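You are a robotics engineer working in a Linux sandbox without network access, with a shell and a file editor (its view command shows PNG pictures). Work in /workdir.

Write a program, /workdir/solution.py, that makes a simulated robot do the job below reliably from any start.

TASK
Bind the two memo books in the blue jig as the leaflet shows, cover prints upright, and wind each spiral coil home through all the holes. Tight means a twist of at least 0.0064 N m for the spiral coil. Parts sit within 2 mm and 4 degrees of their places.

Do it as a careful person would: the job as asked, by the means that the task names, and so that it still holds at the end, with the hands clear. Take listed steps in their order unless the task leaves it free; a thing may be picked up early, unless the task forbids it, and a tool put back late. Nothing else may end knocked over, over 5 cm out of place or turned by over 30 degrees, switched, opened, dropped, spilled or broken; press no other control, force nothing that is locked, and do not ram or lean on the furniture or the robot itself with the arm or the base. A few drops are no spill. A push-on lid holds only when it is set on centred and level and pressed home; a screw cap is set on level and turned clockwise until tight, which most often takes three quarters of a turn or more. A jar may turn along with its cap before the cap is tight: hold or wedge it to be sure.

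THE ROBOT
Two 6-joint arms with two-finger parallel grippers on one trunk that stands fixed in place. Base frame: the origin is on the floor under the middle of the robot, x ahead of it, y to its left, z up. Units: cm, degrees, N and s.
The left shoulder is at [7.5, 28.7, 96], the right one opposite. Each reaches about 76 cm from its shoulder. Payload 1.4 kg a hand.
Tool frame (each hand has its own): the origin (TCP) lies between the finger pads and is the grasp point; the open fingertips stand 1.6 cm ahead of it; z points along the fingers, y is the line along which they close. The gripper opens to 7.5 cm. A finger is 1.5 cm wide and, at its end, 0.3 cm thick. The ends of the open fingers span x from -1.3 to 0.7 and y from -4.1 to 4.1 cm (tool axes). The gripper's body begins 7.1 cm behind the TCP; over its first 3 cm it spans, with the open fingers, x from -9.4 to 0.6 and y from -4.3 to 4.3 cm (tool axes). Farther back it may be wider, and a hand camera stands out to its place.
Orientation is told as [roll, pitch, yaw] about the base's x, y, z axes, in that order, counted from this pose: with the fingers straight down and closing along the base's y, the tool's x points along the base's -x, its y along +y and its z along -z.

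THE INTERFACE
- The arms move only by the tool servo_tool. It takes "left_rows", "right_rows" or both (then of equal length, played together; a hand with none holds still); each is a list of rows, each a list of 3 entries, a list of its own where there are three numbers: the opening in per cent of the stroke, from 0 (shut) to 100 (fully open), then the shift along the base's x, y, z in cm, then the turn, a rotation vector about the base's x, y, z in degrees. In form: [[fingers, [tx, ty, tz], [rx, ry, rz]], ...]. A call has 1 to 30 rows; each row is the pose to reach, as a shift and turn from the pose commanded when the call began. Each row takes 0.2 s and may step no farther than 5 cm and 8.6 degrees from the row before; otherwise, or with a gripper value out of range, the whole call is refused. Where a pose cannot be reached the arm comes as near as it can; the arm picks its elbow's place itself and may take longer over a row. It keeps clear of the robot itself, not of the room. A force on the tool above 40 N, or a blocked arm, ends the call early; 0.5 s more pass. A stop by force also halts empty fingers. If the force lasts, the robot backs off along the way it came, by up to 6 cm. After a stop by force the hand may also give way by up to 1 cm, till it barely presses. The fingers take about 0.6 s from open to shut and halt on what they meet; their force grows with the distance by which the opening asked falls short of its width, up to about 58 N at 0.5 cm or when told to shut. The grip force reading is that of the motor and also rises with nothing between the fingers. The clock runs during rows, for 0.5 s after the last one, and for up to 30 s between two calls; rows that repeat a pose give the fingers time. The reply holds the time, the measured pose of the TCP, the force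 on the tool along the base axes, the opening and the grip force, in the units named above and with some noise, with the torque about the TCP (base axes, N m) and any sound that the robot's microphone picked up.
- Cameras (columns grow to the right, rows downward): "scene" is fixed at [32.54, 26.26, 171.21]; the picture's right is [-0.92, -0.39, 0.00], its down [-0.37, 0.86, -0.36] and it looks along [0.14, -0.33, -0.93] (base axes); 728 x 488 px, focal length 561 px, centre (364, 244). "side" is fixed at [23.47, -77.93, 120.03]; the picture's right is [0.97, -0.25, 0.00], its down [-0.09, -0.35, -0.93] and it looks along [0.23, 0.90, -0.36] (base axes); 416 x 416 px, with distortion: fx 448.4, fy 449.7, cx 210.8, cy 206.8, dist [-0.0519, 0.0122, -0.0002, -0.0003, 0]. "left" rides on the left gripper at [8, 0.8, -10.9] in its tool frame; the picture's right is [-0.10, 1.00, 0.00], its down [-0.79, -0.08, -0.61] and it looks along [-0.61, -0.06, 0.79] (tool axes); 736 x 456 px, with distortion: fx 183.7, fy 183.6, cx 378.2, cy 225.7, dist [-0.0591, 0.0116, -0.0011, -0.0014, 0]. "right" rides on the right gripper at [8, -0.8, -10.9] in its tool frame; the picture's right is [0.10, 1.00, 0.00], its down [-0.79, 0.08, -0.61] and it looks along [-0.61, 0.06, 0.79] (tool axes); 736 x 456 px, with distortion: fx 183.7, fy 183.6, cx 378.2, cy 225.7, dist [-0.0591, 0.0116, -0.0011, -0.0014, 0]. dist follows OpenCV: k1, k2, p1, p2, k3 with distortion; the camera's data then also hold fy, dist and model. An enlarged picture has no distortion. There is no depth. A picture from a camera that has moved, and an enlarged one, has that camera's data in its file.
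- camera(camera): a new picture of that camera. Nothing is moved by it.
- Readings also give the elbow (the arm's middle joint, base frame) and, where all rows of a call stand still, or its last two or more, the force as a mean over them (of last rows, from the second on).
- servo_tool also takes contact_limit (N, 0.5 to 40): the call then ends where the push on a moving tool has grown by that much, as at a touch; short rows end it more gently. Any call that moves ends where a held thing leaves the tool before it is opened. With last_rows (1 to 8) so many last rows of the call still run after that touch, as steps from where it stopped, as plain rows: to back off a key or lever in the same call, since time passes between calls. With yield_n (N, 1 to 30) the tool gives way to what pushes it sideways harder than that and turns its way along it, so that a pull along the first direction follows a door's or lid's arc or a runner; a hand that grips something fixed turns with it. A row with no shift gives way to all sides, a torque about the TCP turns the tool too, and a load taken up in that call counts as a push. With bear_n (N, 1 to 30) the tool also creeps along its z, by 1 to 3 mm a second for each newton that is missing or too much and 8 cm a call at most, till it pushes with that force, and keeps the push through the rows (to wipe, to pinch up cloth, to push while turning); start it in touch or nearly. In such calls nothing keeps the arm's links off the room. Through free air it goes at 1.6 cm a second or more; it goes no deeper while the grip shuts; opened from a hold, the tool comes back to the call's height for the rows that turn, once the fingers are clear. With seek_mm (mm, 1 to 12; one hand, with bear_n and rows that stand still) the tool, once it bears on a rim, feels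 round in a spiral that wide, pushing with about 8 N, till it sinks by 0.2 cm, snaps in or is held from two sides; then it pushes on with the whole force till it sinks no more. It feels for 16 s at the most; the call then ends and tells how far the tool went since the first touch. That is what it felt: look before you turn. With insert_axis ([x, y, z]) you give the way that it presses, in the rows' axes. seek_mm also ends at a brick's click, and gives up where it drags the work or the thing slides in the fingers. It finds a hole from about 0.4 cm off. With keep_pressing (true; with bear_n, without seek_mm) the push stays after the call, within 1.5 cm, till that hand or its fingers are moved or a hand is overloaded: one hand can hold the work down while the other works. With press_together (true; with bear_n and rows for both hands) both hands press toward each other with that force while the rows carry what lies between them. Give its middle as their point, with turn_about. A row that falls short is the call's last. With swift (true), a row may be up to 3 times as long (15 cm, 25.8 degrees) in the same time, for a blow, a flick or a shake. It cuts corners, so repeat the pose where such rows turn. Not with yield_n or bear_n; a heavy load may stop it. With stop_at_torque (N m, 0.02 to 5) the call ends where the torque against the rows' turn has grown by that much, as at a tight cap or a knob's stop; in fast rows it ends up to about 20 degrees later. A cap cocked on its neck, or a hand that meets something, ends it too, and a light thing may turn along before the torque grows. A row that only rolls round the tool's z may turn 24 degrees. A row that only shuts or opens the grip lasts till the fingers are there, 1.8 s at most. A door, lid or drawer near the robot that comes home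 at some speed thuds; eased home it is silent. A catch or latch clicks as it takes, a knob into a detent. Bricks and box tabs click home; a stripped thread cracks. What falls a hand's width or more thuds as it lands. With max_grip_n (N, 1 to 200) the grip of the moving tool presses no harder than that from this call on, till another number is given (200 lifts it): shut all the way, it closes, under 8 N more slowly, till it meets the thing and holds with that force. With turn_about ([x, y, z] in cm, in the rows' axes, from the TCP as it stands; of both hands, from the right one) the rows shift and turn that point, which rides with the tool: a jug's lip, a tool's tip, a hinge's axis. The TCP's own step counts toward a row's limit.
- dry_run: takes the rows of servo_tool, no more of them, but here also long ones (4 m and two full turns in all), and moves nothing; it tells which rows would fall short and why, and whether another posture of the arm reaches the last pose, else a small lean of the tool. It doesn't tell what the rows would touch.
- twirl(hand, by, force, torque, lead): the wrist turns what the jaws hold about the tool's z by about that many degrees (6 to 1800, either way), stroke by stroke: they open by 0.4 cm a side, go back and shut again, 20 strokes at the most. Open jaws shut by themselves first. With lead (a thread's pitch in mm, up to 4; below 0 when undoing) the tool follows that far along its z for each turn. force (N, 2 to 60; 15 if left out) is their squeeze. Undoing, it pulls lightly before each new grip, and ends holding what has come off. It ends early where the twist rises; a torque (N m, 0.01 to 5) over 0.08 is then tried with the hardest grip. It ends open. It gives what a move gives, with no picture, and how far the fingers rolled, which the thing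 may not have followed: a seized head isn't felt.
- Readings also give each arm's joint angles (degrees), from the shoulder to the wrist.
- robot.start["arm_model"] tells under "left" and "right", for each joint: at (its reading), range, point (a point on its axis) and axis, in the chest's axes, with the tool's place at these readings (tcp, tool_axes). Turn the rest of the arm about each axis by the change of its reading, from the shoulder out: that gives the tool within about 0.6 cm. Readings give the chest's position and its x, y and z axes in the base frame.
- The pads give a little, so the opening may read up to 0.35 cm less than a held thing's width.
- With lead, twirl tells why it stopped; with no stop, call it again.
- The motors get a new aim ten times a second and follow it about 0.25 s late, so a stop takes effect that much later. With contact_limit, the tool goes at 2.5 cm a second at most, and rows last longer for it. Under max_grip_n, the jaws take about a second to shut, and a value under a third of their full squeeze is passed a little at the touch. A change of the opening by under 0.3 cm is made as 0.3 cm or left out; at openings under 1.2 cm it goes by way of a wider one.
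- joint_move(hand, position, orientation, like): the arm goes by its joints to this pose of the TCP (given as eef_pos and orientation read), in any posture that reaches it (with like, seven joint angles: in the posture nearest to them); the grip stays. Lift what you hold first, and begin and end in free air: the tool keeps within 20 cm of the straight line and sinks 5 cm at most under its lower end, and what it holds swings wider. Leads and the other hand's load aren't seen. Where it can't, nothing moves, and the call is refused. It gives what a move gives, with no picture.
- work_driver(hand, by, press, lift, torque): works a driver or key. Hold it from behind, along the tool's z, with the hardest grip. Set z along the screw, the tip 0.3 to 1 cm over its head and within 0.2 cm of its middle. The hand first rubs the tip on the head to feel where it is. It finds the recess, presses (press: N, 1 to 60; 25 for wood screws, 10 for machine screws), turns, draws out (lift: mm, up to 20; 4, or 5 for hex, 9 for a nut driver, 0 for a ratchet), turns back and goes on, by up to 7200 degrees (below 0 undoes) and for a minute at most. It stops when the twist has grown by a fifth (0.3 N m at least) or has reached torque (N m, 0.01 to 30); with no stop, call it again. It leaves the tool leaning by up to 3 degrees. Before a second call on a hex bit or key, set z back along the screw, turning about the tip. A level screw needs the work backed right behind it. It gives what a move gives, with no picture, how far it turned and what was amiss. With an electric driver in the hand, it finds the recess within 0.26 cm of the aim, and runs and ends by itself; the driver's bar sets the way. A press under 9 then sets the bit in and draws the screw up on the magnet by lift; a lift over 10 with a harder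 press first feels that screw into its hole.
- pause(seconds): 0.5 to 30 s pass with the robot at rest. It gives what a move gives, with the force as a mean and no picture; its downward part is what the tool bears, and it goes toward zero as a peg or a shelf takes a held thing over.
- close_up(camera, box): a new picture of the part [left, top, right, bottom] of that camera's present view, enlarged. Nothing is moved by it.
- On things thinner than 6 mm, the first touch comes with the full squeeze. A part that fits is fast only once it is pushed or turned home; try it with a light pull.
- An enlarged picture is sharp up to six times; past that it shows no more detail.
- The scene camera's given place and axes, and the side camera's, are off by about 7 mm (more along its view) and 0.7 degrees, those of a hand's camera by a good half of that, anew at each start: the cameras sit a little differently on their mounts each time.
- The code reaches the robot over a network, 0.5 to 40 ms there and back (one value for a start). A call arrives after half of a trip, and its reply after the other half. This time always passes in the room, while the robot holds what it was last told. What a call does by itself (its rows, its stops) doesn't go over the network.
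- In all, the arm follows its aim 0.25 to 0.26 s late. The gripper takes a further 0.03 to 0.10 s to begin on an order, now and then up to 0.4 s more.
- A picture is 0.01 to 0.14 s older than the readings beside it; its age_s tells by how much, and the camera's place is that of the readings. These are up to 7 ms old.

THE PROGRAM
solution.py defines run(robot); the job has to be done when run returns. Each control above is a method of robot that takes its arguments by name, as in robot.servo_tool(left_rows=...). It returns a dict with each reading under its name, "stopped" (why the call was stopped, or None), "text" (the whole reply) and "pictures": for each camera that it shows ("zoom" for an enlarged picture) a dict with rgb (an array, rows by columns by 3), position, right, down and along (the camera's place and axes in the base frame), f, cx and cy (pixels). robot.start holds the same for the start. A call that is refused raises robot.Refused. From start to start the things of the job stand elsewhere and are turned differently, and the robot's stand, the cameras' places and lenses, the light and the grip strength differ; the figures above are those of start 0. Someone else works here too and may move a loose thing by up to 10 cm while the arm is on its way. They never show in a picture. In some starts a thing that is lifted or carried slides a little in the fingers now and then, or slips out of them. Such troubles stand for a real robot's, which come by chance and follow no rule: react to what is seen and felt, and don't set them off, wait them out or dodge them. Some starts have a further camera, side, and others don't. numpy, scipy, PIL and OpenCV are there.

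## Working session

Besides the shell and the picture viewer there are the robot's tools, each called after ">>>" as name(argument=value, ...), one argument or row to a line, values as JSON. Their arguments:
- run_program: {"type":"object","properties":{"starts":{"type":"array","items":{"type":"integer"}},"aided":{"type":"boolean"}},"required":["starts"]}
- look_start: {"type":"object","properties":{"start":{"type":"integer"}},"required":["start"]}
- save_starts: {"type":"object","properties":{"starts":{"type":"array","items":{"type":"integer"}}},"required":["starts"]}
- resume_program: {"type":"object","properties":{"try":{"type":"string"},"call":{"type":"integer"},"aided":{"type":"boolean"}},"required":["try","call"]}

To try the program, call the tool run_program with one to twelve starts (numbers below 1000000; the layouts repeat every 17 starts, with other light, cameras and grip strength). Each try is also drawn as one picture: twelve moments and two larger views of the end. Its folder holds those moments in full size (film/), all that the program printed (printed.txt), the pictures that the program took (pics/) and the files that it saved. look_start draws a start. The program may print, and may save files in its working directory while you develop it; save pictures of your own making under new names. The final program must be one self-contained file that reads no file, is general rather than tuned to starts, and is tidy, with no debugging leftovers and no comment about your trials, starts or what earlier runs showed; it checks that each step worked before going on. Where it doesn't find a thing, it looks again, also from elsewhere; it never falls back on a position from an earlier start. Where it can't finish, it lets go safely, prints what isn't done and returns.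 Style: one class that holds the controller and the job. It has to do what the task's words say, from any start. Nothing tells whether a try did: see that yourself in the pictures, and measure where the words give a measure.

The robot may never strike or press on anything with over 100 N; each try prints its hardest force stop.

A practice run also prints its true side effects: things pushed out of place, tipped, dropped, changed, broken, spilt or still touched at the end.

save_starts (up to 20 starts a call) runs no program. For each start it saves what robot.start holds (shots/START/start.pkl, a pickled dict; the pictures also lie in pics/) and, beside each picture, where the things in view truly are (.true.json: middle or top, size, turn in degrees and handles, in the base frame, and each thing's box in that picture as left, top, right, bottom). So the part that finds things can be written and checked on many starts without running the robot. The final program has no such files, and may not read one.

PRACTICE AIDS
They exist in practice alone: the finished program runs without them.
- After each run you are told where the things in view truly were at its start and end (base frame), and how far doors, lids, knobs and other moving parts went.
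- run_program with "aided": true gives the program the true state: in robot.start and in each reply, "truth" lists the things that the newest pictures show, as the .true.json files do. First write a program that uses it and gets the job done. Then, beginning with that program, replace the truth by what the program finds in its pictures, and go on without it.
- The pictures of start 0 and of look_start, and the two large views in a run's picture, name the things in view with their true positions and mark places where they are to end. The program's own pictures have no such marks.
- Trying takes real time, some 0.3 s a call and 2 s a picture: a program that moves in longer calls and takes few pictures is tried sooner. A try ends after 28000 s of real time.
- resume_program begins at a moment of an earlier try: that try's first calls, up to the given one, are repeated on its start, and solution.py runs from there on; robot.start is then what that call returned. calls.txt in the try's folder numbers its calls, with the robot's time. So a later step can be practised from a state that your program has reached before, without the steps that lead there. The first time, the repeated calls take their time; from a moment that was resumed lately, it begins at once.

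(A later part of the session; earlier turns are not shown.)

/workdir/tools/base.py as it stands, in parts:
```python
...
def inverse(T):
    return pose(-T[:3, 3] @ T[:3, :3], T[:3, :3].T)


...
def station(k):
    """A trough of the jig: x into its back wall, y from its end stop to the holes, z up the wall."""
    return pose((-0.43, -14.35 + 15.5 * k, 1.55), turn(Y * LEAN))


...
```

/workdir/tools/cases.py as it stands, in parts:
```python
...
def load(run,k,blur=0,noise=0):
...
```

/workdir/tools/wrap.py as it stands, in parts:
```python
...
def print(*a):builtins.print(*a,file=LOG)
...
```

```bash
cd /workdir; sed -n 521,1060p tools/bind.py
```

```text
                           cheapest([(abs(tilt + 14) / 8, *hold, tilt) for tilt in (-14, -10, -18, -22, -26)], at_jig))
            return found[hold][0][0] + found[hold][1][0]

        found = {}
        cost, *hold = cheapest([(abs(lean - 28) / 25 + abs(along - 1) / 5, lean, along)
                                for lean in (45, 36, 28, 20, 10, 0, -12) for along in (-3, -1, 1, 3)], both_places)
        slant, tilt = (option[-1] for option in found[tuple(hold)])
        self.note("plan", side, layer, cost, hold, slant, tilt)
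        return grasp(*hold, slant), tilt

    def fetch_sheet(self, side, layer):
        name = side + " rack"
        if name in self.doubted:
            self.find_rack(side)
        grasp, tilt = self.plan_sheet(side, layer)
        self.grip(side, 2.4)

        def goal(up):
            return shifted(self.where(name) @ slot(layer) @ grasp, up * Z)

        self.travel(side, goal(5.5))
        self.loosen(name, [0.2, 0.2, 0, 0, 0, 1])
        self.confirm(side, name)
        self.line(side, goal(3.6), step=0.5)
        self.confirm(side, name)
        self.home_in(side, goal(3.3), within=0.4, tries=3)
        self.line(side, goal(2), step=0.4)
        self.note("astride", gap(goal(2), self.tool(side)))
        if abs(gap(goal(2), self.tool(side))[1]) > 0.9:
            raise RuntimeError("the %s hand isn't astride its sheet" % side)
        self.line(side, goal(0), step=0.5)
        self.home_in(side, goal(0), within=0.2, tries=3)
        held = inverse(self.tool(side)) @ self.where(name) @ slot(layer)
        self.mark("closing", side)
        width = self.grip(side, 0, 25)
        self.note("width", width, "held", gap(inverse(grasp), held))
        if not THICK[layer] - 0.17 < width < THICK[layer] + 0.15:
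            self.doubted.add(name)
            raise RuntimeError("the %s hand has missed its sheet" % side)
        normal, along = Y * np.sign(held[1, 0]), unit(held[:3, 1] * (1, 0, 1))
        held = pose(held[:3, 3] * (1, 0, 1), np.c_[normal, along, np.cross(normal, along)])
        self.expect(side + " load", solid([sheet_part(side, layer)], 0.09), held, [0.05, 0.15, 0.15, 1, 0.7, 0.7], side,
                    width=width, slides=[0.02, 0.6, 0.6, 5, 0.2, 0.2], source=(name, slot(layer)), tilt=tilt, touching=False)
        self.things[name].body = rack(side, layer + 1)
        self.line(side, shifted(self.tool(side), 5.5 * Z), step=0.6)
        self.mark("lifted", side)

    def mark(self, *a):
        pass

    def fingertip(self, side, layer, axes, offset, front, along, up):
        """The tool's pose with the fingers' ends, offset toward the jig's back, at a point before a sheet's seat."""
        point = carry(self.seat(side, layer), (-front, along, up))
        return pose(point - axes @ (Y * OUTWARD[side] * offset + 1.6 * Z), axes)

    def set_sheet(self, side, layer):
        """Lower the held sheet into the trough, leaning forward, and tip it back against the others."""
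        load, thick = side + " load", THICK[layer]
        tilt = self.things[load].tilt

        def goal(front, up, along=0.0):
            """The tool's pose with the sheet's rear lower edge so far from its seat."""
            edge = self.seat(side, layer) @ pose((thick / 2 - front, along, up), turn(Y * (tilt - LEAN))) @ pose(-X * thick / 2)
            return edge @ inverse(self.where(load)) @ self.tool(side)

        slant = np.radians(LEAN - tilt)
        free = 1.24 - sum(THICK[:layer]) - thick / np.cos(slant)
        floor = max(thick * np.sin(slant), 0.64 - free / np.tan(slant))
        self.travel(side, goal(2.5, 6.3))
        self.look(side, "jig")
        self.loosen(load, [0, 0.5, 1, 0, 0, 0])
        self.check_load(side, OTHER[side])
        clear, abuts = 0.4, free > 0.1         # the last sheet would slide past the end stop: it is shoved there later
        for left in (2, 1, 0):
            along = -0.55 if abuts else clear
            self.line(side, goal(0.7, 3.6, clear))
            self.check_load(side, OTHER[side])
            self.look(side, "jig", load)
            self.mark("over", side)
            self.home_in(side, goal(0.35, 3.3, clear), point=(inverse(self.tool(side)) @ self.where(load))[:3, 3])
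            self.line(side, goal(0.05, 2.6, clear), goal(-0.05, 1.6, clear), goal(-0.1, 1.2, along),
                      goal(-0.15, floor + 0.1, along), step=0.3)
            self.check_load(side, OTHER[side])
            miss = gap(self.seat(side, layer), self.where(load))
            self.note("down", miss, "floor", floor)
            if (-0.7 if abuts else 0.1) < miss[1] < 0.9 and miss[2] < floor + 0.6 and abs(miss[3]) < 3.5:
                break
            clear += 0.25 if miss[1] < clear else -0.15
            self.line(side, shifted(self.tool(side), 3.5 * Z))
            if not left:
                raise RuntimeError("a sheet doesn't go down into the %s trough" % side)
        self.line(side, goal(-0.15, floor - 0.15, along), step=0.3)
        self.mark("down", side)
        axes = self.tool(side)[:3, :3]
        along = (inverse(self.seat(side, layer)) @ self.tool(side) @ pose(1.6 * Z))[1, 3]
        self.grip(side, 1.25)
        del self.things[load]
        self.laid[side] = layer + 1
        arc = [(thick / 2 + r * np.sin(a), r * np.cos(a))
               for a, r in zip(np.linspace(slant, np.arcsin((1.4 - thick) / 6.7), 4)[1:], (6.2, 6.5, 6.7))]
        self.line(side, *[self.fingertip(side, layer, axes, -0.62, front, along, up)
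                          for front, up in arc + [(0.9 - thick / 2, 7.8), (1.5, 9.3)]], step=0.5)
        self.mark("laid", side)

    def press_sheet(self, side, layer):
        """Press a sheet flat against the back wall with the shut fingers."""
        hardship, face = self.hardship(side, 0, ["jig", side + " sheet", OTHER[side] + " hand"]), THICK[layer] / 2 - 0.3

        def at(front, up, tilt, lean, along):
            axes = turn(-Y * tilt) @ leaning(-90 * OUTWARD[side], lean)
            return self.fingertip(side, layer, axes, 0.3, front, along * OUTWARD[side], up)

        cost, *slant = cheapest([(abs(tilt - 14) / 12 + abs(lean - 28) / 25 + abs(along) / 3, tilt, lean, along)
                                 for tilt in (8, 14, 22, 30, 38) for lean in (5, 16, 28, 38) for along in (-1.5, 0, 1.5)],
                                lambda *slant: hardship([at(2.2, 9, *slant), at(1.1, 3.4, *slant), at(face, 2.9, *slant)]))
        self.note("plan press", cost, slant)
        self.grip(side, 0, 25)
        self.travel(side, at(2.2, 9, *slant))
        self.look(side, "jig")
        self.line(side, at(1.1, 3.4, *slant), step=1)
        self.line(side, at(face, 3.2, *slant), at(face, 2.9, *slant), step=0.3)
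        self.line(side, at(1.3, 3.4, *slant), at(2.2, 9.5, *slant), step=1)
        self.mark("pressed", side)

    def touch_up(self, book, spot, options, moves):
        """Lead a spot of the shut fingers through points (along, up) of a book's upper front edge.

        The options are (cost, hand, tool axes)."""
        layer = self.laid[book] - 1
        moves = [np.add(moves[0], (0, 2.3)), *moves, np.add(moves[-1], (0, 2.3))]

        def path(axes):
            points = carry(self.seat(book, layer), [(-THICK[layer] / 2, along, 7.6 + up) for along, up in moves])
            return [pose(point - axes @ spot, axes) for point in points]

        hardship = {side: self.hardship(side, 0, ["jig", "left sheet", "right sheet", OTHER[side] + " hand"]) for side in SIDES}
        cost, side, axes = cheapest(options, lambda side, axes: hardship[side](path(axes), 1.2))
        self.note("touch", cost, side, np.array(moves).ravel())
        self.make_way(OTHER[side])
        self.grip(side, 0, 25)
        self.travel(side, path(axes)[0])
        self.look(side, "jig")
        self.home_in(side, shifted(path(axes)[0], -0.5 * Z), spot)
        self.line(side, *path(axes)[1:], step=0.3)
        self.stand_by(side)
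        self.stand_by(OTHER[side])

    def shove_sheets(self, book, way, start, end, up=0):
        """Push a book's sheets along the trough, by their upper corner."""
        options = [(lean / 20 + abs(heading) / 20, side, leaning(heading, lean))
                   for side in SIDES for lean in (15, 25, 35, 45) for heading in (0, -20 * OUTWARD[side])]
        self.touch_up(book, (-0.3, 0.4 * way, 0.7), options, [(start, up), (end, up), (end - 0.7 * way, up)])

    def tap_sheet(self, book, along, up):
        """Push a book's front sheet down, with the flank of the fingers across its upper edge."""
        options = [((56 - lean) / 10 + abs(heading) / 40, side, leaning(heading, lean))
                   for side in SIDES for lean in (44, 50, 56) for heading in (-30, -15, 0, 15, 30)]
        self.touch_up(book, (-1.15, 0, 1.05), options, [(along, up + 0.3), (along, -0.5), (along, 0.5)])

    def sheet_error(self, side, book):
        """How far the front sheet of a book is from its seat: along the trough, and upward at its two ends."""
        name, layer = book + " sheet", self.laid[book] - 1
        seat = inverse(self.where("jig")) @ self.seat(book, layer) @ pose((-0.04, -0.03, 0.04), turn(Y * 0.6))
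        view = self.picture(side, carry(self.trough(book), box((-2, 1), (-2, 15), (-2, 10))), 1)
        self.spot(view, "jig")
        self.expect(name, solid([sheet_part(book, layer)], 0.06), seat, [0.06, 0.5, 0.4, 3, 0.7, 0.3], "jig")
        if not self.spot(view, name, least=0.5):
            return None
        ends = carry(inverse(self.where("jig") @ seat) @ self.where(name), [(0, -6.35, 0), (0, 6.35, 0)])
        return ends[:, 1].mean(), *ends[:, 2]

    def lay(self, side, layer):
        """Bring a sheet from its rack to its seat."""
        if self.laid[side] == layer:
            if side + " load" not in self.things:
                self.fetch_sheet(side, layer)
            self.set_sheet(side, layer)
        self.press_sheet(side, layer)
        for limit in (0.13, 0.13, 0.15, 0.18, 0.2, 0.2):
            self.stand_by(side)
            error = self.sheet_error(side, side) or self.sheet_error(OTHER[side], side)
            if error is None:
                self.watch(side, carry(self.seat(side, layer), 4 * Z), 36)
                error = self.sheet_error(side, side)
            self.note("error", side, layer, np.array(error or 9.))
            if error is None:
                break
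            along, low, high = error
            if -0.22 < along < limit and -0.3 < min(low, high) and max(low, high) < limit + 0.04:
                return
            if low > 1.2 or along < -0.2:
                corner = along - 6.35 + 0.6 * (low - high)
                self.shove_sheets(side, 1, corner - 0.55, corner + 1.3, max(0, low))
            elif max(low, high) > limit + 0.04:
                self.tap_sheet(side, 3 * np.clip((high - low) / max(low, high), -1, 1), max(low, high))
            elif along > limit:
                self.shove_sheets(side, -1, 6.9 + along, 6)
            self.press_sheet(side, layer)
        raise RuntimeError("a sheet of the %s book isn't in its seat" % side)

    # ------------------------------------------------------------ the coils

    def plan_coil(self, book, peg):
        """The hand, its grasp on the coil and its heading over the book that suit both the peg and the book."""
        foot, mouth = self.where("peg board") @ pose((0, peg, 1.2)), self.where(book + " sheet") @ pose(MOUTH)
        others = [y for y in self.pegged if y != peg]
        self.pegged, both = others, self.pegged
        hardship = {side: self.hardship(side, 3.6, [OTHER[side] + " hand"]) for side in SIDES}
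        self.pegged = both

        def grasp(lean, height, heading):
            return pose(height * Z, leaning(heading, lean)) @ pose(-0.3 * Z)

        def at_peg(side, lean, height, heading):
            T = pose(foot[:3, 3]) @ grasp(lean, height, heading)
            return hardship[side]([T, T @ pose(-4 * Z), shifted(T, 5 * Z)], 1.3)

        def at_book(side, lean, height, heading):
            return hardship[side]([mouth @ pose(up * Z) @ grasp(lean, height, heading) for up in (-0.3, 3)], 1.2)

        def both_places(*hold):
            headings = [(abs(heading) / 90, *hold, heading) for heading in range(-90, 91, 15)]
            found[hold] = cheapest(headings, at_peg), cheapest([(2 * c, *rest) for c, *rest in headings], at_book)
            return found[hold][0][0] + found[hold][1][0]

        found = {}
        cost, *hold = cheapest([((side != book) / 2 + (lean - 40) / 25 + (height - 3.2) / 2, side, lean, height)
                                for side in SIDES for lean in (40, 50, 60, 68) for height in (3.2, 4.4, 6)], both_places)
        pick, enter = (option[-1] for option in found[tuple(hold)])
        self.note("plan coil", cost, hold, pick, enter)
        return hold[0], inverse(foot) @ pose(foot[:3, 3]) @ grasp(*hold[1:], pick), enter

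    def find_ends(self, view, name, low, high):
        """Find where a coil begins on its screw line, between two heights."""
        heights, count = np.arange(low, high + WIRE_LENGTH, PITCH / 40), round(WIRE_LENGTH / PITCH * 40)
        C = inverse(self.camera(view.side))
        others = [(body, C @ at, 0.08) for body, at in self.scenery([name])]
        evidence = wire_evidence(view, C @ self.where(name), heights, others)
        score = np.convolve(evidence, np.ones(count), "valid")
        best = np.flatnonzero(score > score.max() - 1)
        self.note_ends(view, C @ self.where(name), heights, others, evidence, heights[best], score.max())
        self.things[name].body = coil(np.clip(self.things[name].body.foot, *heights[best[[0, -1]]] - 0.08))
        return self.things[name].body.foot

    def sight_coil(self, side, watcher):
        """Measure the coil in a hand, which may have slid down in the fingers; gives where it begins."""
        load = side + " load"
        view = self.picture(watcher, carry(self.foot(load), box((-1, 1), (-1, 1), (-4, 10))), 1)
        self.spot(view, load)
        return self.find_ends(view, load, self.things[load].body.foot - 4, self.things[load].body.foot + 0.5)

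    def foot(self, name):
        return self.where(name) @ pose(self.things[name].body.foot * Z)

    def fetch_coil(self, book):
        if "peg board" in self.doubted:
            self.find_board()
        peg = max(self.pegged, key=lambda y: OUTWARD[book] * self.where("peg board")[1, 1] * y)
        side, grasp, heading = self.plan_coil(book, peg)
        foot = pose((0, peg, 1.2))

        def goal():
            return pose(self.foot("coil")[:3, 3], self.where("peg board")[:3, :3]) @ grasp

        self.make_way(OTHER[side])
        self.grip(side, 3.6)
        self.travel(side, shifted(self.where("peg board") @ foot @ grasp @ pose(-4.5 * Z), 3 * Z))
        self.loosen("peg board", [0.5, 0.5, 0, 0, 0, 2])
        self.confirm(side, "peg board")
        self.expect("coil", coil(), foot, [0.12, 0.12, 0.3, 1, 1, 0.01], "peg board")
        self.confirm(side, "peg board", "coil", border=1.5)
        self.things["coil"].body = body = coil(0.2 - self.x[self.slots["coil"]][2])
        self.line(side, goal() @ pose(-3 * Z))
        self.confirm(side, "peg board", "coil", border=1.5)
        self.line(side, goal(), step=0.5)
        self.look(side, "coil", border=1.5)
        self.home_in(side, goal())
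        held = inverse(self.tool(side)) @ self.where("coil")
        del self.things["coil"]
        width = self.grip(side, 0, 20)
        self.note("width", width, "foot", body.foot)
        if abs(width - 1.72) > 0.25:
            self.doubted.add("peg board")
            raise RuntimeError("the %s hand has missed its coil" % side)
        self.pegged.remove(peg)
        self.expect(side + " load", body, held, [0.15, 0.15, 0.1, 1.5, 1.5, 0.01], side,
                    width=1.4, slides=[0.1, 0.1, 0.1, 1, 1, 0], source=("peg board", foot), heading=heading, touching=False)
        self.line(side, shifted(self.tool(side), 5 * Z), step=0.5)
        slid = body.foot - self.sight_coil(side, side)
        self.note("slid", slid)
        if slid > 0.7:
            self.line(side, shifted(self.tool(side), slid * Z), step=0.5)
        self.mark("picked", side)

    def watch(self, side, target, aside=72):
        """Put a hand where its camera sees a point of the jig from the hand's own side."""
        hardship = self.hardship(side, None)

        def place(angle, away, up):
            return viewpoint(target + turn(Z * OUTWARD[side] * -angle) @ (-away * X) + up * Z, target, 22)

        cost, *best = cheapest([(abs(angle - aside) / 30 + (away - 12) / 8 + (up - 8) / 8, angle, away, up) for angle in (72, 60, 48, 36)
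                                for away in (12, 16, 21) for up in (8, 12, 17)], lambda *a: hardship([place(*a)], 4))
        self.note("watch", cost, best)
        self.travel(side, place(*best))

    def mouth(self, book):
        return self.where(book + " sheet") @ pose(MOUTH)

    def enter_coil(self, book, side):
        """Rake the held coil over the book's edge until it has caught in the top hole."""
        load, cover = side + " load", book + " sheet"

        def held():
            return inverse(self.tool(side)) @ self.foot(load)

        def tip():
            return (inverse(self.mouth(book)) @ self.foot(load))[:3, 3]

        def over(*point):
            spin = self.things[load].heading - np.degrees(np.arctan2(held()[2, 1], held()[2, 0]))
            return self.mouth(book) @ pose(point, turn(Z * spin)) @ inverse(held())

        def rake(depth):
            """Draw the tip to and fro along the edge, a little farther back each time, until it sinks."""
            self.line(side, over(-0.35, -0.3, 0.5), step=0.3)
            self.home_in(side, over(-0.35, -0.3, 0.4), point=held()[:3, 3], tries=2)
            self.line(side, over(-0.35, -0.3, depth), step=0.15)
            ends, highest = {-1: -0.55, 1: 0.55}, -np.inf
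            self.probe(side, book, depth, tip())
            for k, x in enumerate(np.arange(-0.35, 0.45, 0.06)):
                way = (-1) ** k
                self.drive(side, self.trace(side, [over(x, y, depth) for y in np.linspace(ends[-way], ends[way], 11)[1:]])[0])
                self.probe(side, book, ends[way], tip())
                ends[way] = way * np.clip(way * ends[way] + 0.7 * (0.28 - way * tip()[1]), 0.3, 1.1)
                if way < 0:
                    if tip()[2] < max(depth + 0.1, highest - 0.13):
                        break
                    highest = max(highest, tip()[2])

        def lift():
            x, y, up = tip()
            for _ in range(3):
                if tip()[2] < max(up + 0.75, 0.4):
                    self.line(side, over(x, y, max(up + 0.9, 0.55, tip()[2] + 0.3)), step=0.2)

        def cover_lifted(slid=0.6):
            near = self.picture(side, carry(self.mouth(book), box((-1, 1), (-4, 1), (-3, 3 + tip()[2]))), 0.3)
            starts = np.linspace((-0.1, 2.5, 6), (-0.1, 5, 6), 15)
            edge = 6 + reach_of_colour(near, inverse(self.camera(side)) @ self.where(cover), starts, Z)
            self.note("edge", edge, tip())
            if edge - 7.6 > max(0.3, tip()[2] - 0.2) and self.things[load].touching:
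                return True
            self.spot(near, cover), self.spot(near, load)
            self.find_ends(near, load, self.things[load].body.foot - slid, self.things[load].body.foot + slid)
            far = self.picture(OTHER[side], carry(self.mouth(book), box((-1, 1), (-5, 1), (-3, 3))), 0.5)
            self.spot(far, cover), self.spot(far, load)
            return False

        if not self.things[load].touching:
            self.make_way(OTHER[side])
            self.travel(side, over(0, 0, 3.8))
            self.watch(OTHER[side], self.mouth(book)[:3, 3])
            self.look(OTHER[side], "jig", cover)
            self.check_load(side, OTHER[side])
            for each in SIDES:
                self.look(each, cover, load)
            self.sight_coil(side, side)
            self.line(side, over(0, 0, 1.8), step=0.5)
            cover_lifted(1.6)
            self.line(side, over(-0.2, -0.25, 0.8), step=0.5)
            cover_lifted()
            self.mark("hover", side)
        depth = -0.3
        for _ in range(4):
            if not self.things[load].touching:
                self.things[load].touching = True
                rake(depth)
                depth = max(-0.6, depth - (0.2 if tip()[2] < depth + 0.1 else 0.04))
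            sunk = tip()
            lift()
            self.loosen(load, [0.05, 0.05, 0.05, 0.5, 0.5, 0])
            if cover_lifted():
                self.line(side, over(*sunk), over(*sunk - 0.25 * Z), step=0.2)
                body = self.things[load].body
                place = pose(MOUTH) @ pose((-0.33 - body.foot) * Z, (inverse(self.mouth(book)) @ self.where(load))[:3, :3])
                self.things.pop(load)
                self.expect(book + " coil", body, place, [0.1, 0.1, 0.3, 1, 1, 0.01], cover)
                self.grip(side, 4)
                self.line(side, self.tool(side) @ pose(-3.5 * Z))
                self.mark("caught", side)
                return
            self.things[load].touching = False
        raise RuntimeError("the coil doesn't catch in the %s book" % book)

    def wind_coil(self, book):
        """Roll the coil down with one finger, then twist it tight."""
        name, cover = book + " coil", book + " sheet"

        def finger(lean, heading, along, off, up):
            """The tool's pose by the lowest corner of its left finger, which is so far off the coil's left side."""
            corner = pose(axes=turn(Z * heading)) @ pose((along, 0.88 + off, up), leaning(0, lean))
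            return self.mouth(book) @ corner @ pose((-0.49, -2, -1.6))

        def penalty(side, *slant):
            return hardship[side]([finger(*slant, *at) for at in ((-3, 0.6, 3), (0, 0, 1.4), (3, 0, 0.8))]
                                  + [finger(slant[0], slant[1] + swing, 1.5, 1.1, 0.9) for swing in (-15, 15)], 1.2)

        def depth():
            """How far the coil's tip is down from the top of the book."""
            view = self.picture(side, carry(self.mouth(book), box((-1, 1), (-5, 1), (-8, 10))), 0.5)
            self.loosen(cover, [0.03, 0.05, 0.03, 0.1, 0.3, 0.1])
            self.spot(view, "jig"), self.spot(view, cover), self.spot(view, name)
            top = (inverse(self.where(name)) @ self.mouth(book))[2, 3]
            return top - self.find_ends(view, name, top - 8, top + 1)

        def twist():
            """Turn the coil in a grip so light that the fingers slide once it is tight."""
            astride = finger(slant[0], slant[1] + 15, 1.5, 1.12, 0.9)
            self.line(side, astride)
            self.look(side, cover, name, border=0.5)
            self.home_in(side, finger(slant[0], slant[1] + 15, 1.5, 1.12, 0.9), tries=3)
            self.note("twist width", self.grip(side, 0, 3))
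            hold = inverse(self.mouth(book)) @ self.tool(side)
            self.line(side, *[self.mouth(book) @ pose(-Z * swing / 200, turn(-Z * swing)) @ hold for swing in (10, 20, 30)], step=0.5)
            self.probe2(side, book, 0)
            self.grip(side, 4)

        def stroke(count, press):
            rub = [(0, 0.5, 1.45), (0, -press, 1.4), (2.9, -press, 0.7), (2.9, 0.6, 0.8), (-0.3, 0.6, 1.55)]
            self.line(side, *[finger(*slant, *at) for at in rub * count], step=0.4)

        hardship = {side: self.hardship(side, 4, [cover, name, OTHER[side] + " hand"]) for side in SIDES}
        cost, side, *slant = cheapest([((side != book) / 2 + (lean - 60) / 10 + abs(heading - 34) / 30, side, lean, heading)
                                       for side in SIDES for lean in (60, 66, 72) for heading in range(2, 43, 8)], penalty)
        self.note("plan wind", cost, side, slant)
        self.make_way(OTHER[side])
        self.grip(side, 4)
        self.travel(side, finger(*slant, -3, 0.6, 3))
        self.look(side, "jig", cover)
        self.line(side, finger(*slant, -0.3, 0.6, 1.55))
        down, press = depth(), 0.55
        while down < HOME - 0.25:
            self.probe2(side, book, down)
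            if press > 1.35:
                raise RuntimeError("the coil of the %s book doesn't turn" % book)
            count, before = int(np.clip((HOME + 0.4 - down) / 0.35, 1, 4)), down
            stroke(count, press)
            down = depth()
            press += 0.15 * (down < before + 0.2 * count)
        stroke(2, press)
        self.probe2(side, book, depth())
        self.mark("wound", side)
        twist()
        twist()
        self.line(side, finger(*slant, -0.3, 0.6, 1.55))
        down = depth()
        self.probe2(side, book, down)
        self.line(side, finger(*slant, -3, 0.6, 3))
        self.mark("tight", side)
        if down < HOME - 0.25:
            raise RuntimeError("the coil of the %s book isn't home" % book)

    def bind(self, book):
        """Bring a coil from its peg into a book, and wind it home."""
        if book + " coil" not in self.things:
            if not self.loaded():
                self.fetch_coil(book)
            self.enter_coil(book, self.loaded()[0])
        self.wind_coil(book)
        for side in SIDES:
            self.stand_by(side)

    # ------------------------------------------------------------ the job

    def loaded(self):
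        return [side for side in SIDES if side + " load" in self.things]

    def withdraw(self):
        """After a setback, take the hands away from the work and see what they still hold."""
        self.things.pop("coil", None)
        for side in SIDES:
            load = self.things.get(side + " load")
            if load and self.grip(side, 0, 25) < load.width - 0.045:
                self.doubted.add(load.source[0])
                self.pegged += [load.source[1][1, 3]] if load.body.wire else []
                del self.things[side + " load"]
            elif load and load.touching:
                return
            if side not in self.loaded():
                self.grip(side, max(2.4, self.now[side + "_opening"]))
            if self.tool(side)[2, 3] < TABLE_TOP + 20:
                self.line(side, shifted(self.tool(side), 5 * Z) @ pose(-2 * Z * (side not in self.loaded())))
            self.stand_by(side)

    def let_go(self, side):
        """Set a load back where it came from, unless it rests on its book, and open the hand."""
        load = self.things[side + " load"]
        name, place = load.source
        if not load.touching:
            place = place @ pose(-load.body.foot * Z if load.body.wire else 0 * Z)
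            goal = self.where(name) @ place @ inverse(self.where(side + " load")) @ self.tool(side)
            self.travel(side, shifted(goal, 4.5 * Z))
            self.home_in(side, shifted(goal, 4 * Z))
            self.line(side, goal, step=0.4)
        self.grip(side, 3.6 if load.body.wire else 2.4)
        del self.things[side + " load"]

    def persist(self, step, *arguments):
        for left in (3, 2, 1, 0):
            try:
                return step(*arguments)
            except (RuntimeError, self.robot.Refused) as trouble:
                self.note("TROUBLE", trouble)
                if not left:
                    raise
                self.withdraw()

    def work(self):
        steps = [("finding the jig and the parts", self.survey)]
        steps += [("laying the %s of the %s book" % (name, side), self.lay, side, layer)
                  for layer, name in enumerate(SHEET_NAMES) for side in SIDES]
        steps += [("binding the %s book" % book, self.bind, book) for book in SIDES]
        try:
            while steps:
                self.mark("step", steps[0][0])
                self.persist(*steps[0][1:])
                steps.pop(0)
            print("Both books are bound.")
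        except (RuntimeError, self.robot.Refused) as trouble:
            print("Stopped: %s. Not done: %s." % (trouble, "; ".join(step[0] for step in steps)))
            for step, *arguments in [(self.withdraw,), *[(self.let_go, side) for side in self.loaded()], (self.withdraw,)]:
                try:
                    step(*arguments)
                except (RuntimeError, KeyError, self.robot.Refused) as trouble:
                    print("Clearing the hands was cut short: %s." % trouble)
```

```bash
cd /workdir; cat tools/wrap.py tools/dev_solution.py tools/lg.sh tools/ed.py
```

```text
import pickle, time, os
import bind
from bind import *
np.set_printoptions(precision=2,suppress=True,linewidth=220)
LOG=open('log.txt','w',buffering=1)
import builtins
def print(*a):builtins.print(*a,file=LOG)
KEEP=('arms','things','slots','x','cov','taken','laid','pegged','n','k')
class Dbg(Binder):
    n=0;k=0;cases=False;truthful=False;skew=0;J=None
    def __init__(s,robot,state=None):
        if state is None:super().__init__(robot)
        else:
            s.robot=robot;s.__dict__.update(pickle.load(open(state,'rb')));s.now.update(robot.start)
    def call(s,name,**a):
        s.n+=1;r=super().call(name,**a)
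        if r.get('stopped') or any(w in r['text'] for w in('sound','hear','thud','click','crack','microph')):print('   call',s.n,name,'STOP',r.get('stopped'),r['text'][-200:])
        for l in r['text'].split('\n'):
            if 'reach' in l or 'left the' in l or 'slip' in l:print('   call',s.n,name,'SHORT',l)
        return r
    def note(s,*a):
        if a[0]=='TROUBLE':builtins.print('call',s.n,*a)
        print('  ',*[np.round(v,2) if isinstance(v,(float,np.floating)) else v for v in a])
    def note_fit(s,view,body,T0,T,hiding,v,G,share,surprise,good):
        s.k+=1;im=((view.rgb/255.)**.75*255).astype('u1')
        if s.cases:pickle.dump(({**view.__dict__,'log':None,'soft':None,'rgb':cv2.imencode('.png',view.rgb)[1]},body,T0,T,hiding,s.search,next((n for n,t in s.things.items() if t.body is body),'other')),open(f'case{s.k:03d}.pkl','wb'))
        for TT,col in((T0,(255,255,0)),(T,(255,0,0) if good else (255,0,255))):
            for u,w in edge_points(view,body,TT,hiding,600 if TT is T else 150)[1]:cv2.circle(im,(int(round(u)),int(round(w))),1,col,-1)
        cv2.putText(im,str(s.k),(5,25),0,.9,(255,255,255),2)
        cv2.imwrite(f'fit{s.k:03d}.jpg',im[...,::-1])
        name=next((n for n,t in s.things.items() if t.body is body),'other')
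        print(f'   fit{s.k} {view.side[0]} {name}',v,'sd',np.sqrt(np.diag(np.linalg.inv(G+np.eye(6)*.05))),f'share {share:.2f} surprise {surprise:.0f}','' if good else 'BAD')
    def save(s):
        pickle.dump({k:v for k,v in s.__dict__.items() if k not in('robot','note_fit') and not callable(v)}|{'now':{k:v for k,v in s.now.items() if k!='pictures'}},open(f'state{s.n}.pkl','wb'))
    def mark(s,what,side):
        print(f'== {what} {side} call {s.n} t={s.now["time"]}');s.save()
        if s.truthful and what in('down','laid','pressed','coil'):s.peek(what,side)
    def peek(s,what,side,name='jig'):
        v=s.picture(OTHER[side],carry(s.trough(side),box((-2,1),(-1,15),(0,12))),1)
        cv2.imwrite(f'peek{s.n:03d}_{what}.jpg',v.rgb[...,::-1])
        J=s.where('jig')[:3,3]
        for t in s.now.get('truth',[]):
            if np.abs(np.array(t['centre'][:2])-s.trough(side)[:2,3]-[0,7]).max()<8:print('      truth',t['name'],t['centre'],t.get('yaw'),t.get('tilt'))
    def snap(s,side,name,points,border=1.):
        v=s.picture(side,points,border);cv2.imwrite(name+'.png',v.rgb[...,::-1])
        pickle.dump((v,s.camera(side),s.tool(side),{n:s.where(n) for n in s.things},s.now.get('truth')),open(name+'.pkl','wb'));return v
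    def truth(s,word='coil'):
        for t in s.now.get('truth',[]):
            if word in t['name']:print('      truth',{k:v for k,v in t.items() if k!='box'})
    def fix(s):
        for n,a in s.arms.items():
            a.stuck=getattr(a,'stuck',np.zeros(6))
            if not hasattr(a,'links'):a.read=None;a.links=s.motors(n)
        s.doubted=getattr(s,'doubted',set())
        for t in s.things.values():
            if not hasattr(t.body,'wire'):t.body.wire=0
        return s
    def tr(s,tag,side='left',pic=False):
        if pic:s.peek2(tag,side)
        y=s.trough(side)[1,3]+7;o=''
        for t in s.now.get('truth',[]):
            if abs(t['centre'][1]-y-(6 if 'coil' in t['name'] else 0))<4 and t['centre'][0]>s.trough(side)[0,3]-4 and t['name'] in('spiral coil','front cover','back board'):o+=f" {t['name'][:2]} {t['centre']} {t['yaw']} {t['tilt']}"
        print(tag,s.n,o,'| F',s.now[side+'_ft_force'],'w',s.now[side+'_opening'],s.now[side+'_gripper_force'])
    def peek2(s,tag,side):
        v=s.picture(OTHER[side],carry(s.trough(side),box((-2,1),(8,15),(0,17))),1)
        cv2.imwrite(f'peek{s.n:03d}_{tag}.jpg',v.rgb[...,::-1])
    def rel(s,side='left',J=None):
        if not s.truthful:return ''
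        J=np.r_[np.round((s.where('jig')[:2,3]-(2,-.5))/5)*5+(2,-.5),74] if s.J is None else s.J
        """true coil bottom in the true trough frame (assuming it leans as the trough)"""
        T=pose(J)@station(1 if side=='left' else 0);o=''
        for t in s.now.get('truth',[]):
            c=carry(inverse(T),t['centre'])
            if t['name']=='spiral coil' and abs(c[1]-12.75)<4 and abs(c[0])<4:o+=f"coil {c-4.9*Z} yaw {t['yaw']} tilt {t['tilt']}"
        for t in s.now.get('truth',[]):
            c=carry(inverse(T),t['centre'])
            if t['name'] in('back board','front cover') and abs(c[1]-6.4)<4 and abs(c[0])<4:o+=f" | {t['name'][0]} {c-[0,6.35,3.8]} {t['tilt']}"
        return o
    def tr(s,tag,side='left',hand='left',pic=True):
        if pic:s.peek2(tag,side,hand)
        b=gap(s.trough(side),s.where(hand+' load')) if hand+' load' in s.things else ''
        print(f'{tag:8s}',s.n,s.rel(side),'\n        belief',b,'F',s.now[hand+'_ft_force'],'w',s.now[hand+'_opening'])
    def peek2(s,tag,side,hand='left'):
        v=s.picture(OTHER[hand],carry(s.trough(side),box((-2,1),(10,15),(4,12))),1)
        cv2.imwrite(f'peek{s.n:03d}_{tag}.jpg',v.rgb[...,::-1])
    def at(s,up,az,x=-.62,y=12.8,side='left',hand='left'):
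        C=inverse(s.tool(hand))@s.where(hand+' load');f=C[:3,:3].T@Z;az0=np.degrees(np.arctan2(f[1],f[0]))
        return s.trough(side)@pose((x,y,7.6+up),turn(Z*(az-az0)))@inverse(C)
    def tip(s,hand='left'):return (inverse(s.tool(hand))@s.where(hand+' load'))[:3,3]
    def true(s,name,side='left',hand='left',pic=True):
        if pic:s.picture(hand,carry(s.trough(side),box((-2,1),(0,15),(0,12))),1)
        T=pose(s.J)@station(1 if side=='left' else 0)
        for t in s.now.get('truth',[]):
            c=carry(inverse(T),t['centre'])
            if t['name']==name and abs(c[0])<4 and abs(c[1]-(12.75 if 'coil' in name else 6.4))<4:
                return np.r_[c-([0,0,4.9] if 'coil' in name else [0,6.35,3.8]),t['yaw'],t['tilt']]
        return np.zeros(5)*np.nan
    offsets=[(0,0),(-.12,0),(0,.12),(.12,0),(0,-.12),(0,0),(-.12,.12),(.12,.12),(.12,-.12),(-.12,-.12),(-.24,0),(.24,0),(0,.24),(0,-.24)]
    def probe(s,side,book,aimed,tip):
        if s.truthful:s.call('camera',camera=OTHER[side])
        print('   rake',s.n,aimed,tip,s.rel(book))
    def probe2(s,side,book,down):
        if s.truthful and down==0:s.picture(side,carry(s.trough(book),box((-2,1),(10,15),(4,12))),1)
        print('   wind',s.n,'down %.2f'%down,s.rel(book))
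    def note_ends(s,view,place,heights,others,evidence,best,score):
        s.k+=1;pickle.dump((view,place,heights,others,s.now.get('truth')),open(f'ends{s.k:03d}.pkl','wb'));im=((view.rgb/255.)**.75*255).astype('u1')
        for p,k,h in zip(project(view,carry(place,helix(heights))),evidence,heights):
            if k:cv2.circle(im,tuple(np.round(p).clip(-9,999).astype(int).tolist()),1,(0,255,0) if k>0 else (255,0,0) if k<-.2 else (0,0,255),-1)
        cv2.imwrite(f'fit{s.k:03d}.jpg',im[...,::-1]);print(f'   ends{s.k}',best[[0,-1]],'score %.0f'%score)
import sys; sys.path.insert(0,'/workdir/tools')
from wrap import *
def run(robot):
    d=Dbg(robot);d.cases=True;d.work()
#!/bin/bash
# lg.sh run : short log
cat /workdir/runs/$1*/log.txt | grep -v -e '   fit.*[0-9] $' -e travel -e resid | cut -c1-${2:-200}
class Ed:
    def __init__(s,f):s.f='/workdir/tools/'+f;s.s=open(s.f).read()
    def rep(s,a,b,n=1):
        assert s.s.count(a)==n,(a,s.s.count(a));s.s=s.s.replace(a,b)
    def span(s,a,b,new):
        i=s.s.index(a);j=s.s.index(b,i) if b else len(s.s);s.s=s.s[:i]+new+s.s[j:]
    def save(s):open(s.f,'w').write(s.s)
```

>>> resume_program(
  try="069_start24",
  call=74,
  aided=true,
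)

```text
start 24: the program ran to its end; ended at 137 s after 7 calls; force stops 0; side effects: none; picture: runs/070_start24/film.png
truly, at the start (base frame, cm): back board middle [39.8, 31.9, 78.4], turned -101.0 degrees; squared block middle [36.3, 32.5, 78.4], turned -101.0 degrees; ruled block middle [32.7, 33.2, 78.4], turned -101.0 degrees; front cover middle [29.2, 33.9, 78.4], turned -101.0 degrees; back board middle [36.3, -14.9, 78.4], turned -126.0 degrees; squared block middle [33.4, -12.7, 78.4], turned -126.0 degrees; ruled block middle [30.5, -10.6, 78.4], turned -126.0 degrees; front cover middle [27.7, -8.5, 78.4], turned -126.0 degrees; spiral coil middle [35.3, 15.7, 80.1], turned -100.0 degrees; spiral coil middle [33.9, 7.8, 80.1], turned -100.0 degrees; sheet rack middle [34.5, 32.9, 75.3], turned -101.0 degrees; sheet rack middle [32.0, -11.7, 75.3], turned -126.0 degrees; peg board middle [34.6, 11.7, 76.1], turned -100.0 degrees; leaflet middle [67.1, 14.2, 87.3], turned -92.0 degrees; parts bin middle [7.0, 64.0, 109.3], turned 0.0 degrees
truly, at the end (base frame, cm): back board middle [47.4, 17.7, 79.3], turned -90.0 degrees; squared block middle [36.3, 32.5, 78.4], turned -101.0 degrees; ruled block middle [32.8, 33.2, 78.4], turned -101.0 degrees; front cover middle [29.3, 33.9, 78.4], turned -101.0 degrees; back board middle [36.3, -14.9, 78.4], turned -126.0 degrees; squared block middle [33.4, -12.7, 78.4], turned -126.0 degrees; ruled block middle [30.5, -10.6, 78.4], turned -126.0 degrees; front cover middle [27.7, -8.5, 78.4], turned -126.0 degrees; spiral coil middle [35.3, 15.7, 80.1], turned -100.0 degrees; spiral coil middle [33.9, 7.8, 80.1], turned -100.0 degrees; peg board middle [34.6, 11.7, 76.1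], turned -100.0 degrees; sheet rack middle [32.0, -11.7, 75.3], turned -126.0 degrees; leaflet middle [67.1, 14.2, 87.3], turned -92.0 degrees; sheet rack middle [34.6, 32.8, 75.3], turned -101.0 degrees
```

View /workdir/runs/070_start24/far.png

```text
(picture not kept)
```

View /workdir/runs/070_start24/near.png

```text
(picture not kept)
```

```bash
cd /workdir/tools; cat > t_blade.py <<'E'
import pickle
from bind import *
np.set_printoptions(precision=2,suppress=True)
def ray(v,cam,T,px):
    d=np.r_[(np.array(px)-v.centre)/v.f,1];C=inverse(T)@cam
    return C[:3,3],C[:3,:3]@d
def hit(r,ax,val):
    o,d=r;return o+d*(val-o[ax])/d[ax]
v,cam,tool,th,tr=pickle.load(open('../runs/070_start24/far.pkl','rb'))
T=th['jig']@station(1)
print(ray(v,cam,T,(0,0))[0])
for px in[(303,176),(312,173),(356,174),(376,163),(298,141),(429,149)]:print(px,hit(ray(v,cam,T,px),2,0))
y=hit(ray(v,cam,T,(356,174)),2,0)[1]
for px in[(343,294),(385,292),(323,272)]:print(px,hit(ray(v,cam,T,px),1,y),hit(ray(v,cam,T,px),1,y-.2))
v,cam,tool,th,tr=pickle.load(open('../runs/070_start24/near.pkl','rb'))
T=th['jig']@station(0)
print(ray(v,cam,T,(0,0))[0])
for px in[(141,157),(158,155),(212,184),(161,190)]:print(px,hit(ray(v,cam,T,px),2,0))
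x=hit(ray(v,cam,T,(158,155)),2,0)[0]
for px in[(148,255),(171,296),(168,262)]:print(px,hit(ray(v,cam,T,px),0,x))
E
python3 t_blade.py
```

```text
[-15.23  28.23   8.43]
(303, 176) [-1.06 13.03  0.  ]
(312, 173) [-0.96 13.12  0.  ]
(356, 174) [-0.1  13.16  0.  ]
(376, 163) [ 0.03 13.51  0.  ]
(298, 141) [-1.84 13.96  0.  ]
(429, 149) [ 0.73 14.    0.  ]
(343, 294) [-1.06 13.16  1.9 ] [-0.88 12.96  1.82]
(385, 292) [-0.2  13.16  1.88] [ 0.   12.96  1.8 ]
(323, 272) [-1.34 13.16  1.56] [-1.15 12.96  1.47]
[-22.16  14.01   6.68]
(141, 157) [-1.11 12.93  0.  ]
(158, 155) [-1.11 13.19  0.  ]
(212, 184) [ 0.58 13.95  0.  ]
(161, 190) [ 0.61 13.12 -0.  ]
(148, 255) [-1.11 12.9   1.43]
(171, 296) [-1.11 13.2   2.06]
(168, 262) [-1.11 13.2   1.56]
```

```bash
cd /workdir/tools; diff <(sed -n '/def set_sheet/,/def press_sheet/p' bind_v7.py) <(sed -n '/def set_sheet/,/def press_sheet/p' bind.py); for r in 056 061 069; do for d in ../runs/${r}_*; do echo $d; grep -e '^   down' -e '== laid' -e '^   error' $d/log.txt | sed -e 's/== laid //' | cut -c1-70 | awk '/down/{printf "%s ", $0; next} /call/{print ""; next} {print "        ",$0}' | head -0; done; done | head -0; grep -h '^   down' ../runs/061_*/log.txt | head -70
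```

```text
6c6
<         def goal(front, up, along=-0.05):
---
>         def goal(front, up, along=0.0):
14c14
<         self.travel(side, goal(1.5, 5.5))
---
>         self.travel(side, goal(2.5, 6.3))
15a16
>         self.loosen(load, [0, 0.5, 1, 0, 0, 0])
17c18
<         along = -0.55
---
>         clear, abuts = 0.4, free > 0.1         # the last sheet would slide past the end stop: it is shoved there later
19c20,21
<             self.line(side, goal(0.7, 3.6))
---
>             along = -0.55 if abuts else clear
>             self.line(side, goal(0.7, 3.6, clear))
23,24c25,27
<             self.home_in(side, goal(0.35, 3.3), point=(inverse(self.tool(side)) @ self.where(load))[:3, 3])
<             self.line(side, goal(0.05, 2.6), goal(0, 2.3, along), goal(-0.15, floor + 0.1, along), step=0.3)
---
>             self.home_in(side, goal(0.35, 3.3, clear), point=(inverse(self.tool(side)) @ self.where(load))[:3, 3])
>             self.line(side, goal(0.05, 2.6, clear), goal(-0.05, 1.6, clear), goal(-0.1, 1.2, along),
>                       goal(-0.15, floor + 0.1, along), step=0.3)
28c31
<             if abs(miss[1]) < 0.7 and miss[2] < floor + 0.6 and abs(miss[3]) < 3.5:
---
>             if (-0.7 if abuts else 0.1) < miss[1] < 0.9 and miss[2] < floor + 0.6 and abs(miss[3]) < 3.5:
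30c33
<             along -= 0.25 * np.sign(miss[3])
---
>             clear += 0.25 if miss[1] < clear else -0.15
   down [  0.08   0.05   2.18  -0.66 -29.99   1.58] floor 0.1
   down [  0.27   0.12   2.1   -1.09 -30.03   0.86] floor 0.1
   down [  0.14   0.18   0.19  -0.36 -28.77   0.07] floor 0.1
   down [  0.14  -0.36   0.06   0.16 -28.92  -0.02] floor 0.1
   down [  0.16   0.16   0.08   0.66 -28.73   0.96] floor 0.19
   down [  0.08  -0.18   0.14   1.04 -28.81   0.36] floor 0.19
   down [  0.16   0.14   0.21   0.84 -28.7    0.61] floor 0.31
   down [  0.13  -0.26   0.51   0.67 -29.27   0.52] floor 0.31
   down [  0.18  -0.37   0.7   -1.   -28.55   0.21] floor 0.62
   down [  0.14   0.24   0.31  -0.91 -28.81   1.07] floor 0.1
   down [ -0.16  -0.12   0.13   0.18 -28.73   0.44] floor 0.1
   down [  0.08   0.15   0.15   1.08 -28.92   0.56] floor 0.19
   down [ -0.07  -0.07   0.25   0.75 -28.88   0.51] floor 0.19
   down [  0.1    0.13   0.3    1.3  -28.85   0.72] floor 0.31
   down [  0.     0.01   0.29   1.36 -28.64   0.13] floor 0.31
   down [  0.2   -0.38   2.92  -0.36 -29.6   -0.4 ] floor 0.62
   down [  0.2    0.1    0.74   0.47 -28.2   -0.04] floor 0.62
   down [ -0.08  -0.77   0.85  -1.04 -28.37  -0.35] floor 0.62
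   down [ -0.15  -0.69   0.9   -0.77 -28.17  -0.23] floor 0.62
   down [  0.02   0.1    0.1    1.   -28.74   0.65] floor 0.1
   down [  0.09  -0.2    0.4    0.6  -29.05   0.37] floor 0.1
   down [  0.12   0.08   0.16   0.77 -28.71   0.52] floor 0.19
   down [  0.1   -0.16   0.35   0.84 -29.1    0.69] floor 0.19
   down [  0.07   0.05   0.27   0.85 -28.82   0.56] floor 0.31
   down [  0.03  -0.01   0.48   0.87 -29.24   0.51] floor 0.31
   down [  0.09   0.1    0.76   0.84 -28.72   0.67] floor 0.62
   down [  0.04  -0.16   1.09   0.87 -29.35   0.72] floor 0.62
   down [ -0.03  -0.18   2.33  -1.9  -33.52   0.65] floor 0.11
   down [  0.1    0.12   0.02   0.58 -32.42   0.69] floor 0.11
   down [  0.28  -0.44   0.25   0.41 -41.18   0.27] floor 0.13
   down [  0.15   0.13   0.23   1.01 -28.64   0.68] floor 0.19
   down [  0.07  -0.17   0.11   0.87 -36.97   0.37] floor 0.24
   down [  0.07   0.03   0.32   0.89 -28.74   0.68] floor 0.31
   down [  0.14  -0.15   0.54   1.15 -36.94   0.39] floor 0.46
   down [  0.1    0.09   0.62   1.23 -28.72   0.68] floor 0.62
   down [  0.07  -0.75   0.82   0.02 -32.91  -0.24] floor 0.64
   down [  0.02  -0.95   0.84   0.13 -32.53  -0.22] floor 0.64
   down [  0.11  -1.36   0.64   0.16 -32.63  -0.11] floor 0.64
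   down [  0.17  -0.68   0.67  -0.1  -32.75  -0.25] floor 0.64
   down [ -0.13  -0.17   0.31   0.57 -28.62   0.09] floor 0.1
   down [ -0.36   0.37   0.62   2.15 -28.53   1.09] floor 0.1
   down [ -0.03  -0.08   0.4    0.62 -28.88   0.17] floor 0.19
   down [ -0.23   0.14   0.52   1.49 -28.8    1.08] floor 0.19
   down [ -0.02  -0.1    0.35   0.27 -28.74   0.1 ] floor 0.31
   down [ -0.24   0.09   0.74   1.26 -28.72   1.  ] floor 0.31
   down [  0.06   0.     0.84   0.34 -29.08   0.24] floor 0.62
   down [ -0.23   0.1    0.98   1.12 -24.67   0.99] floor 0.6
```

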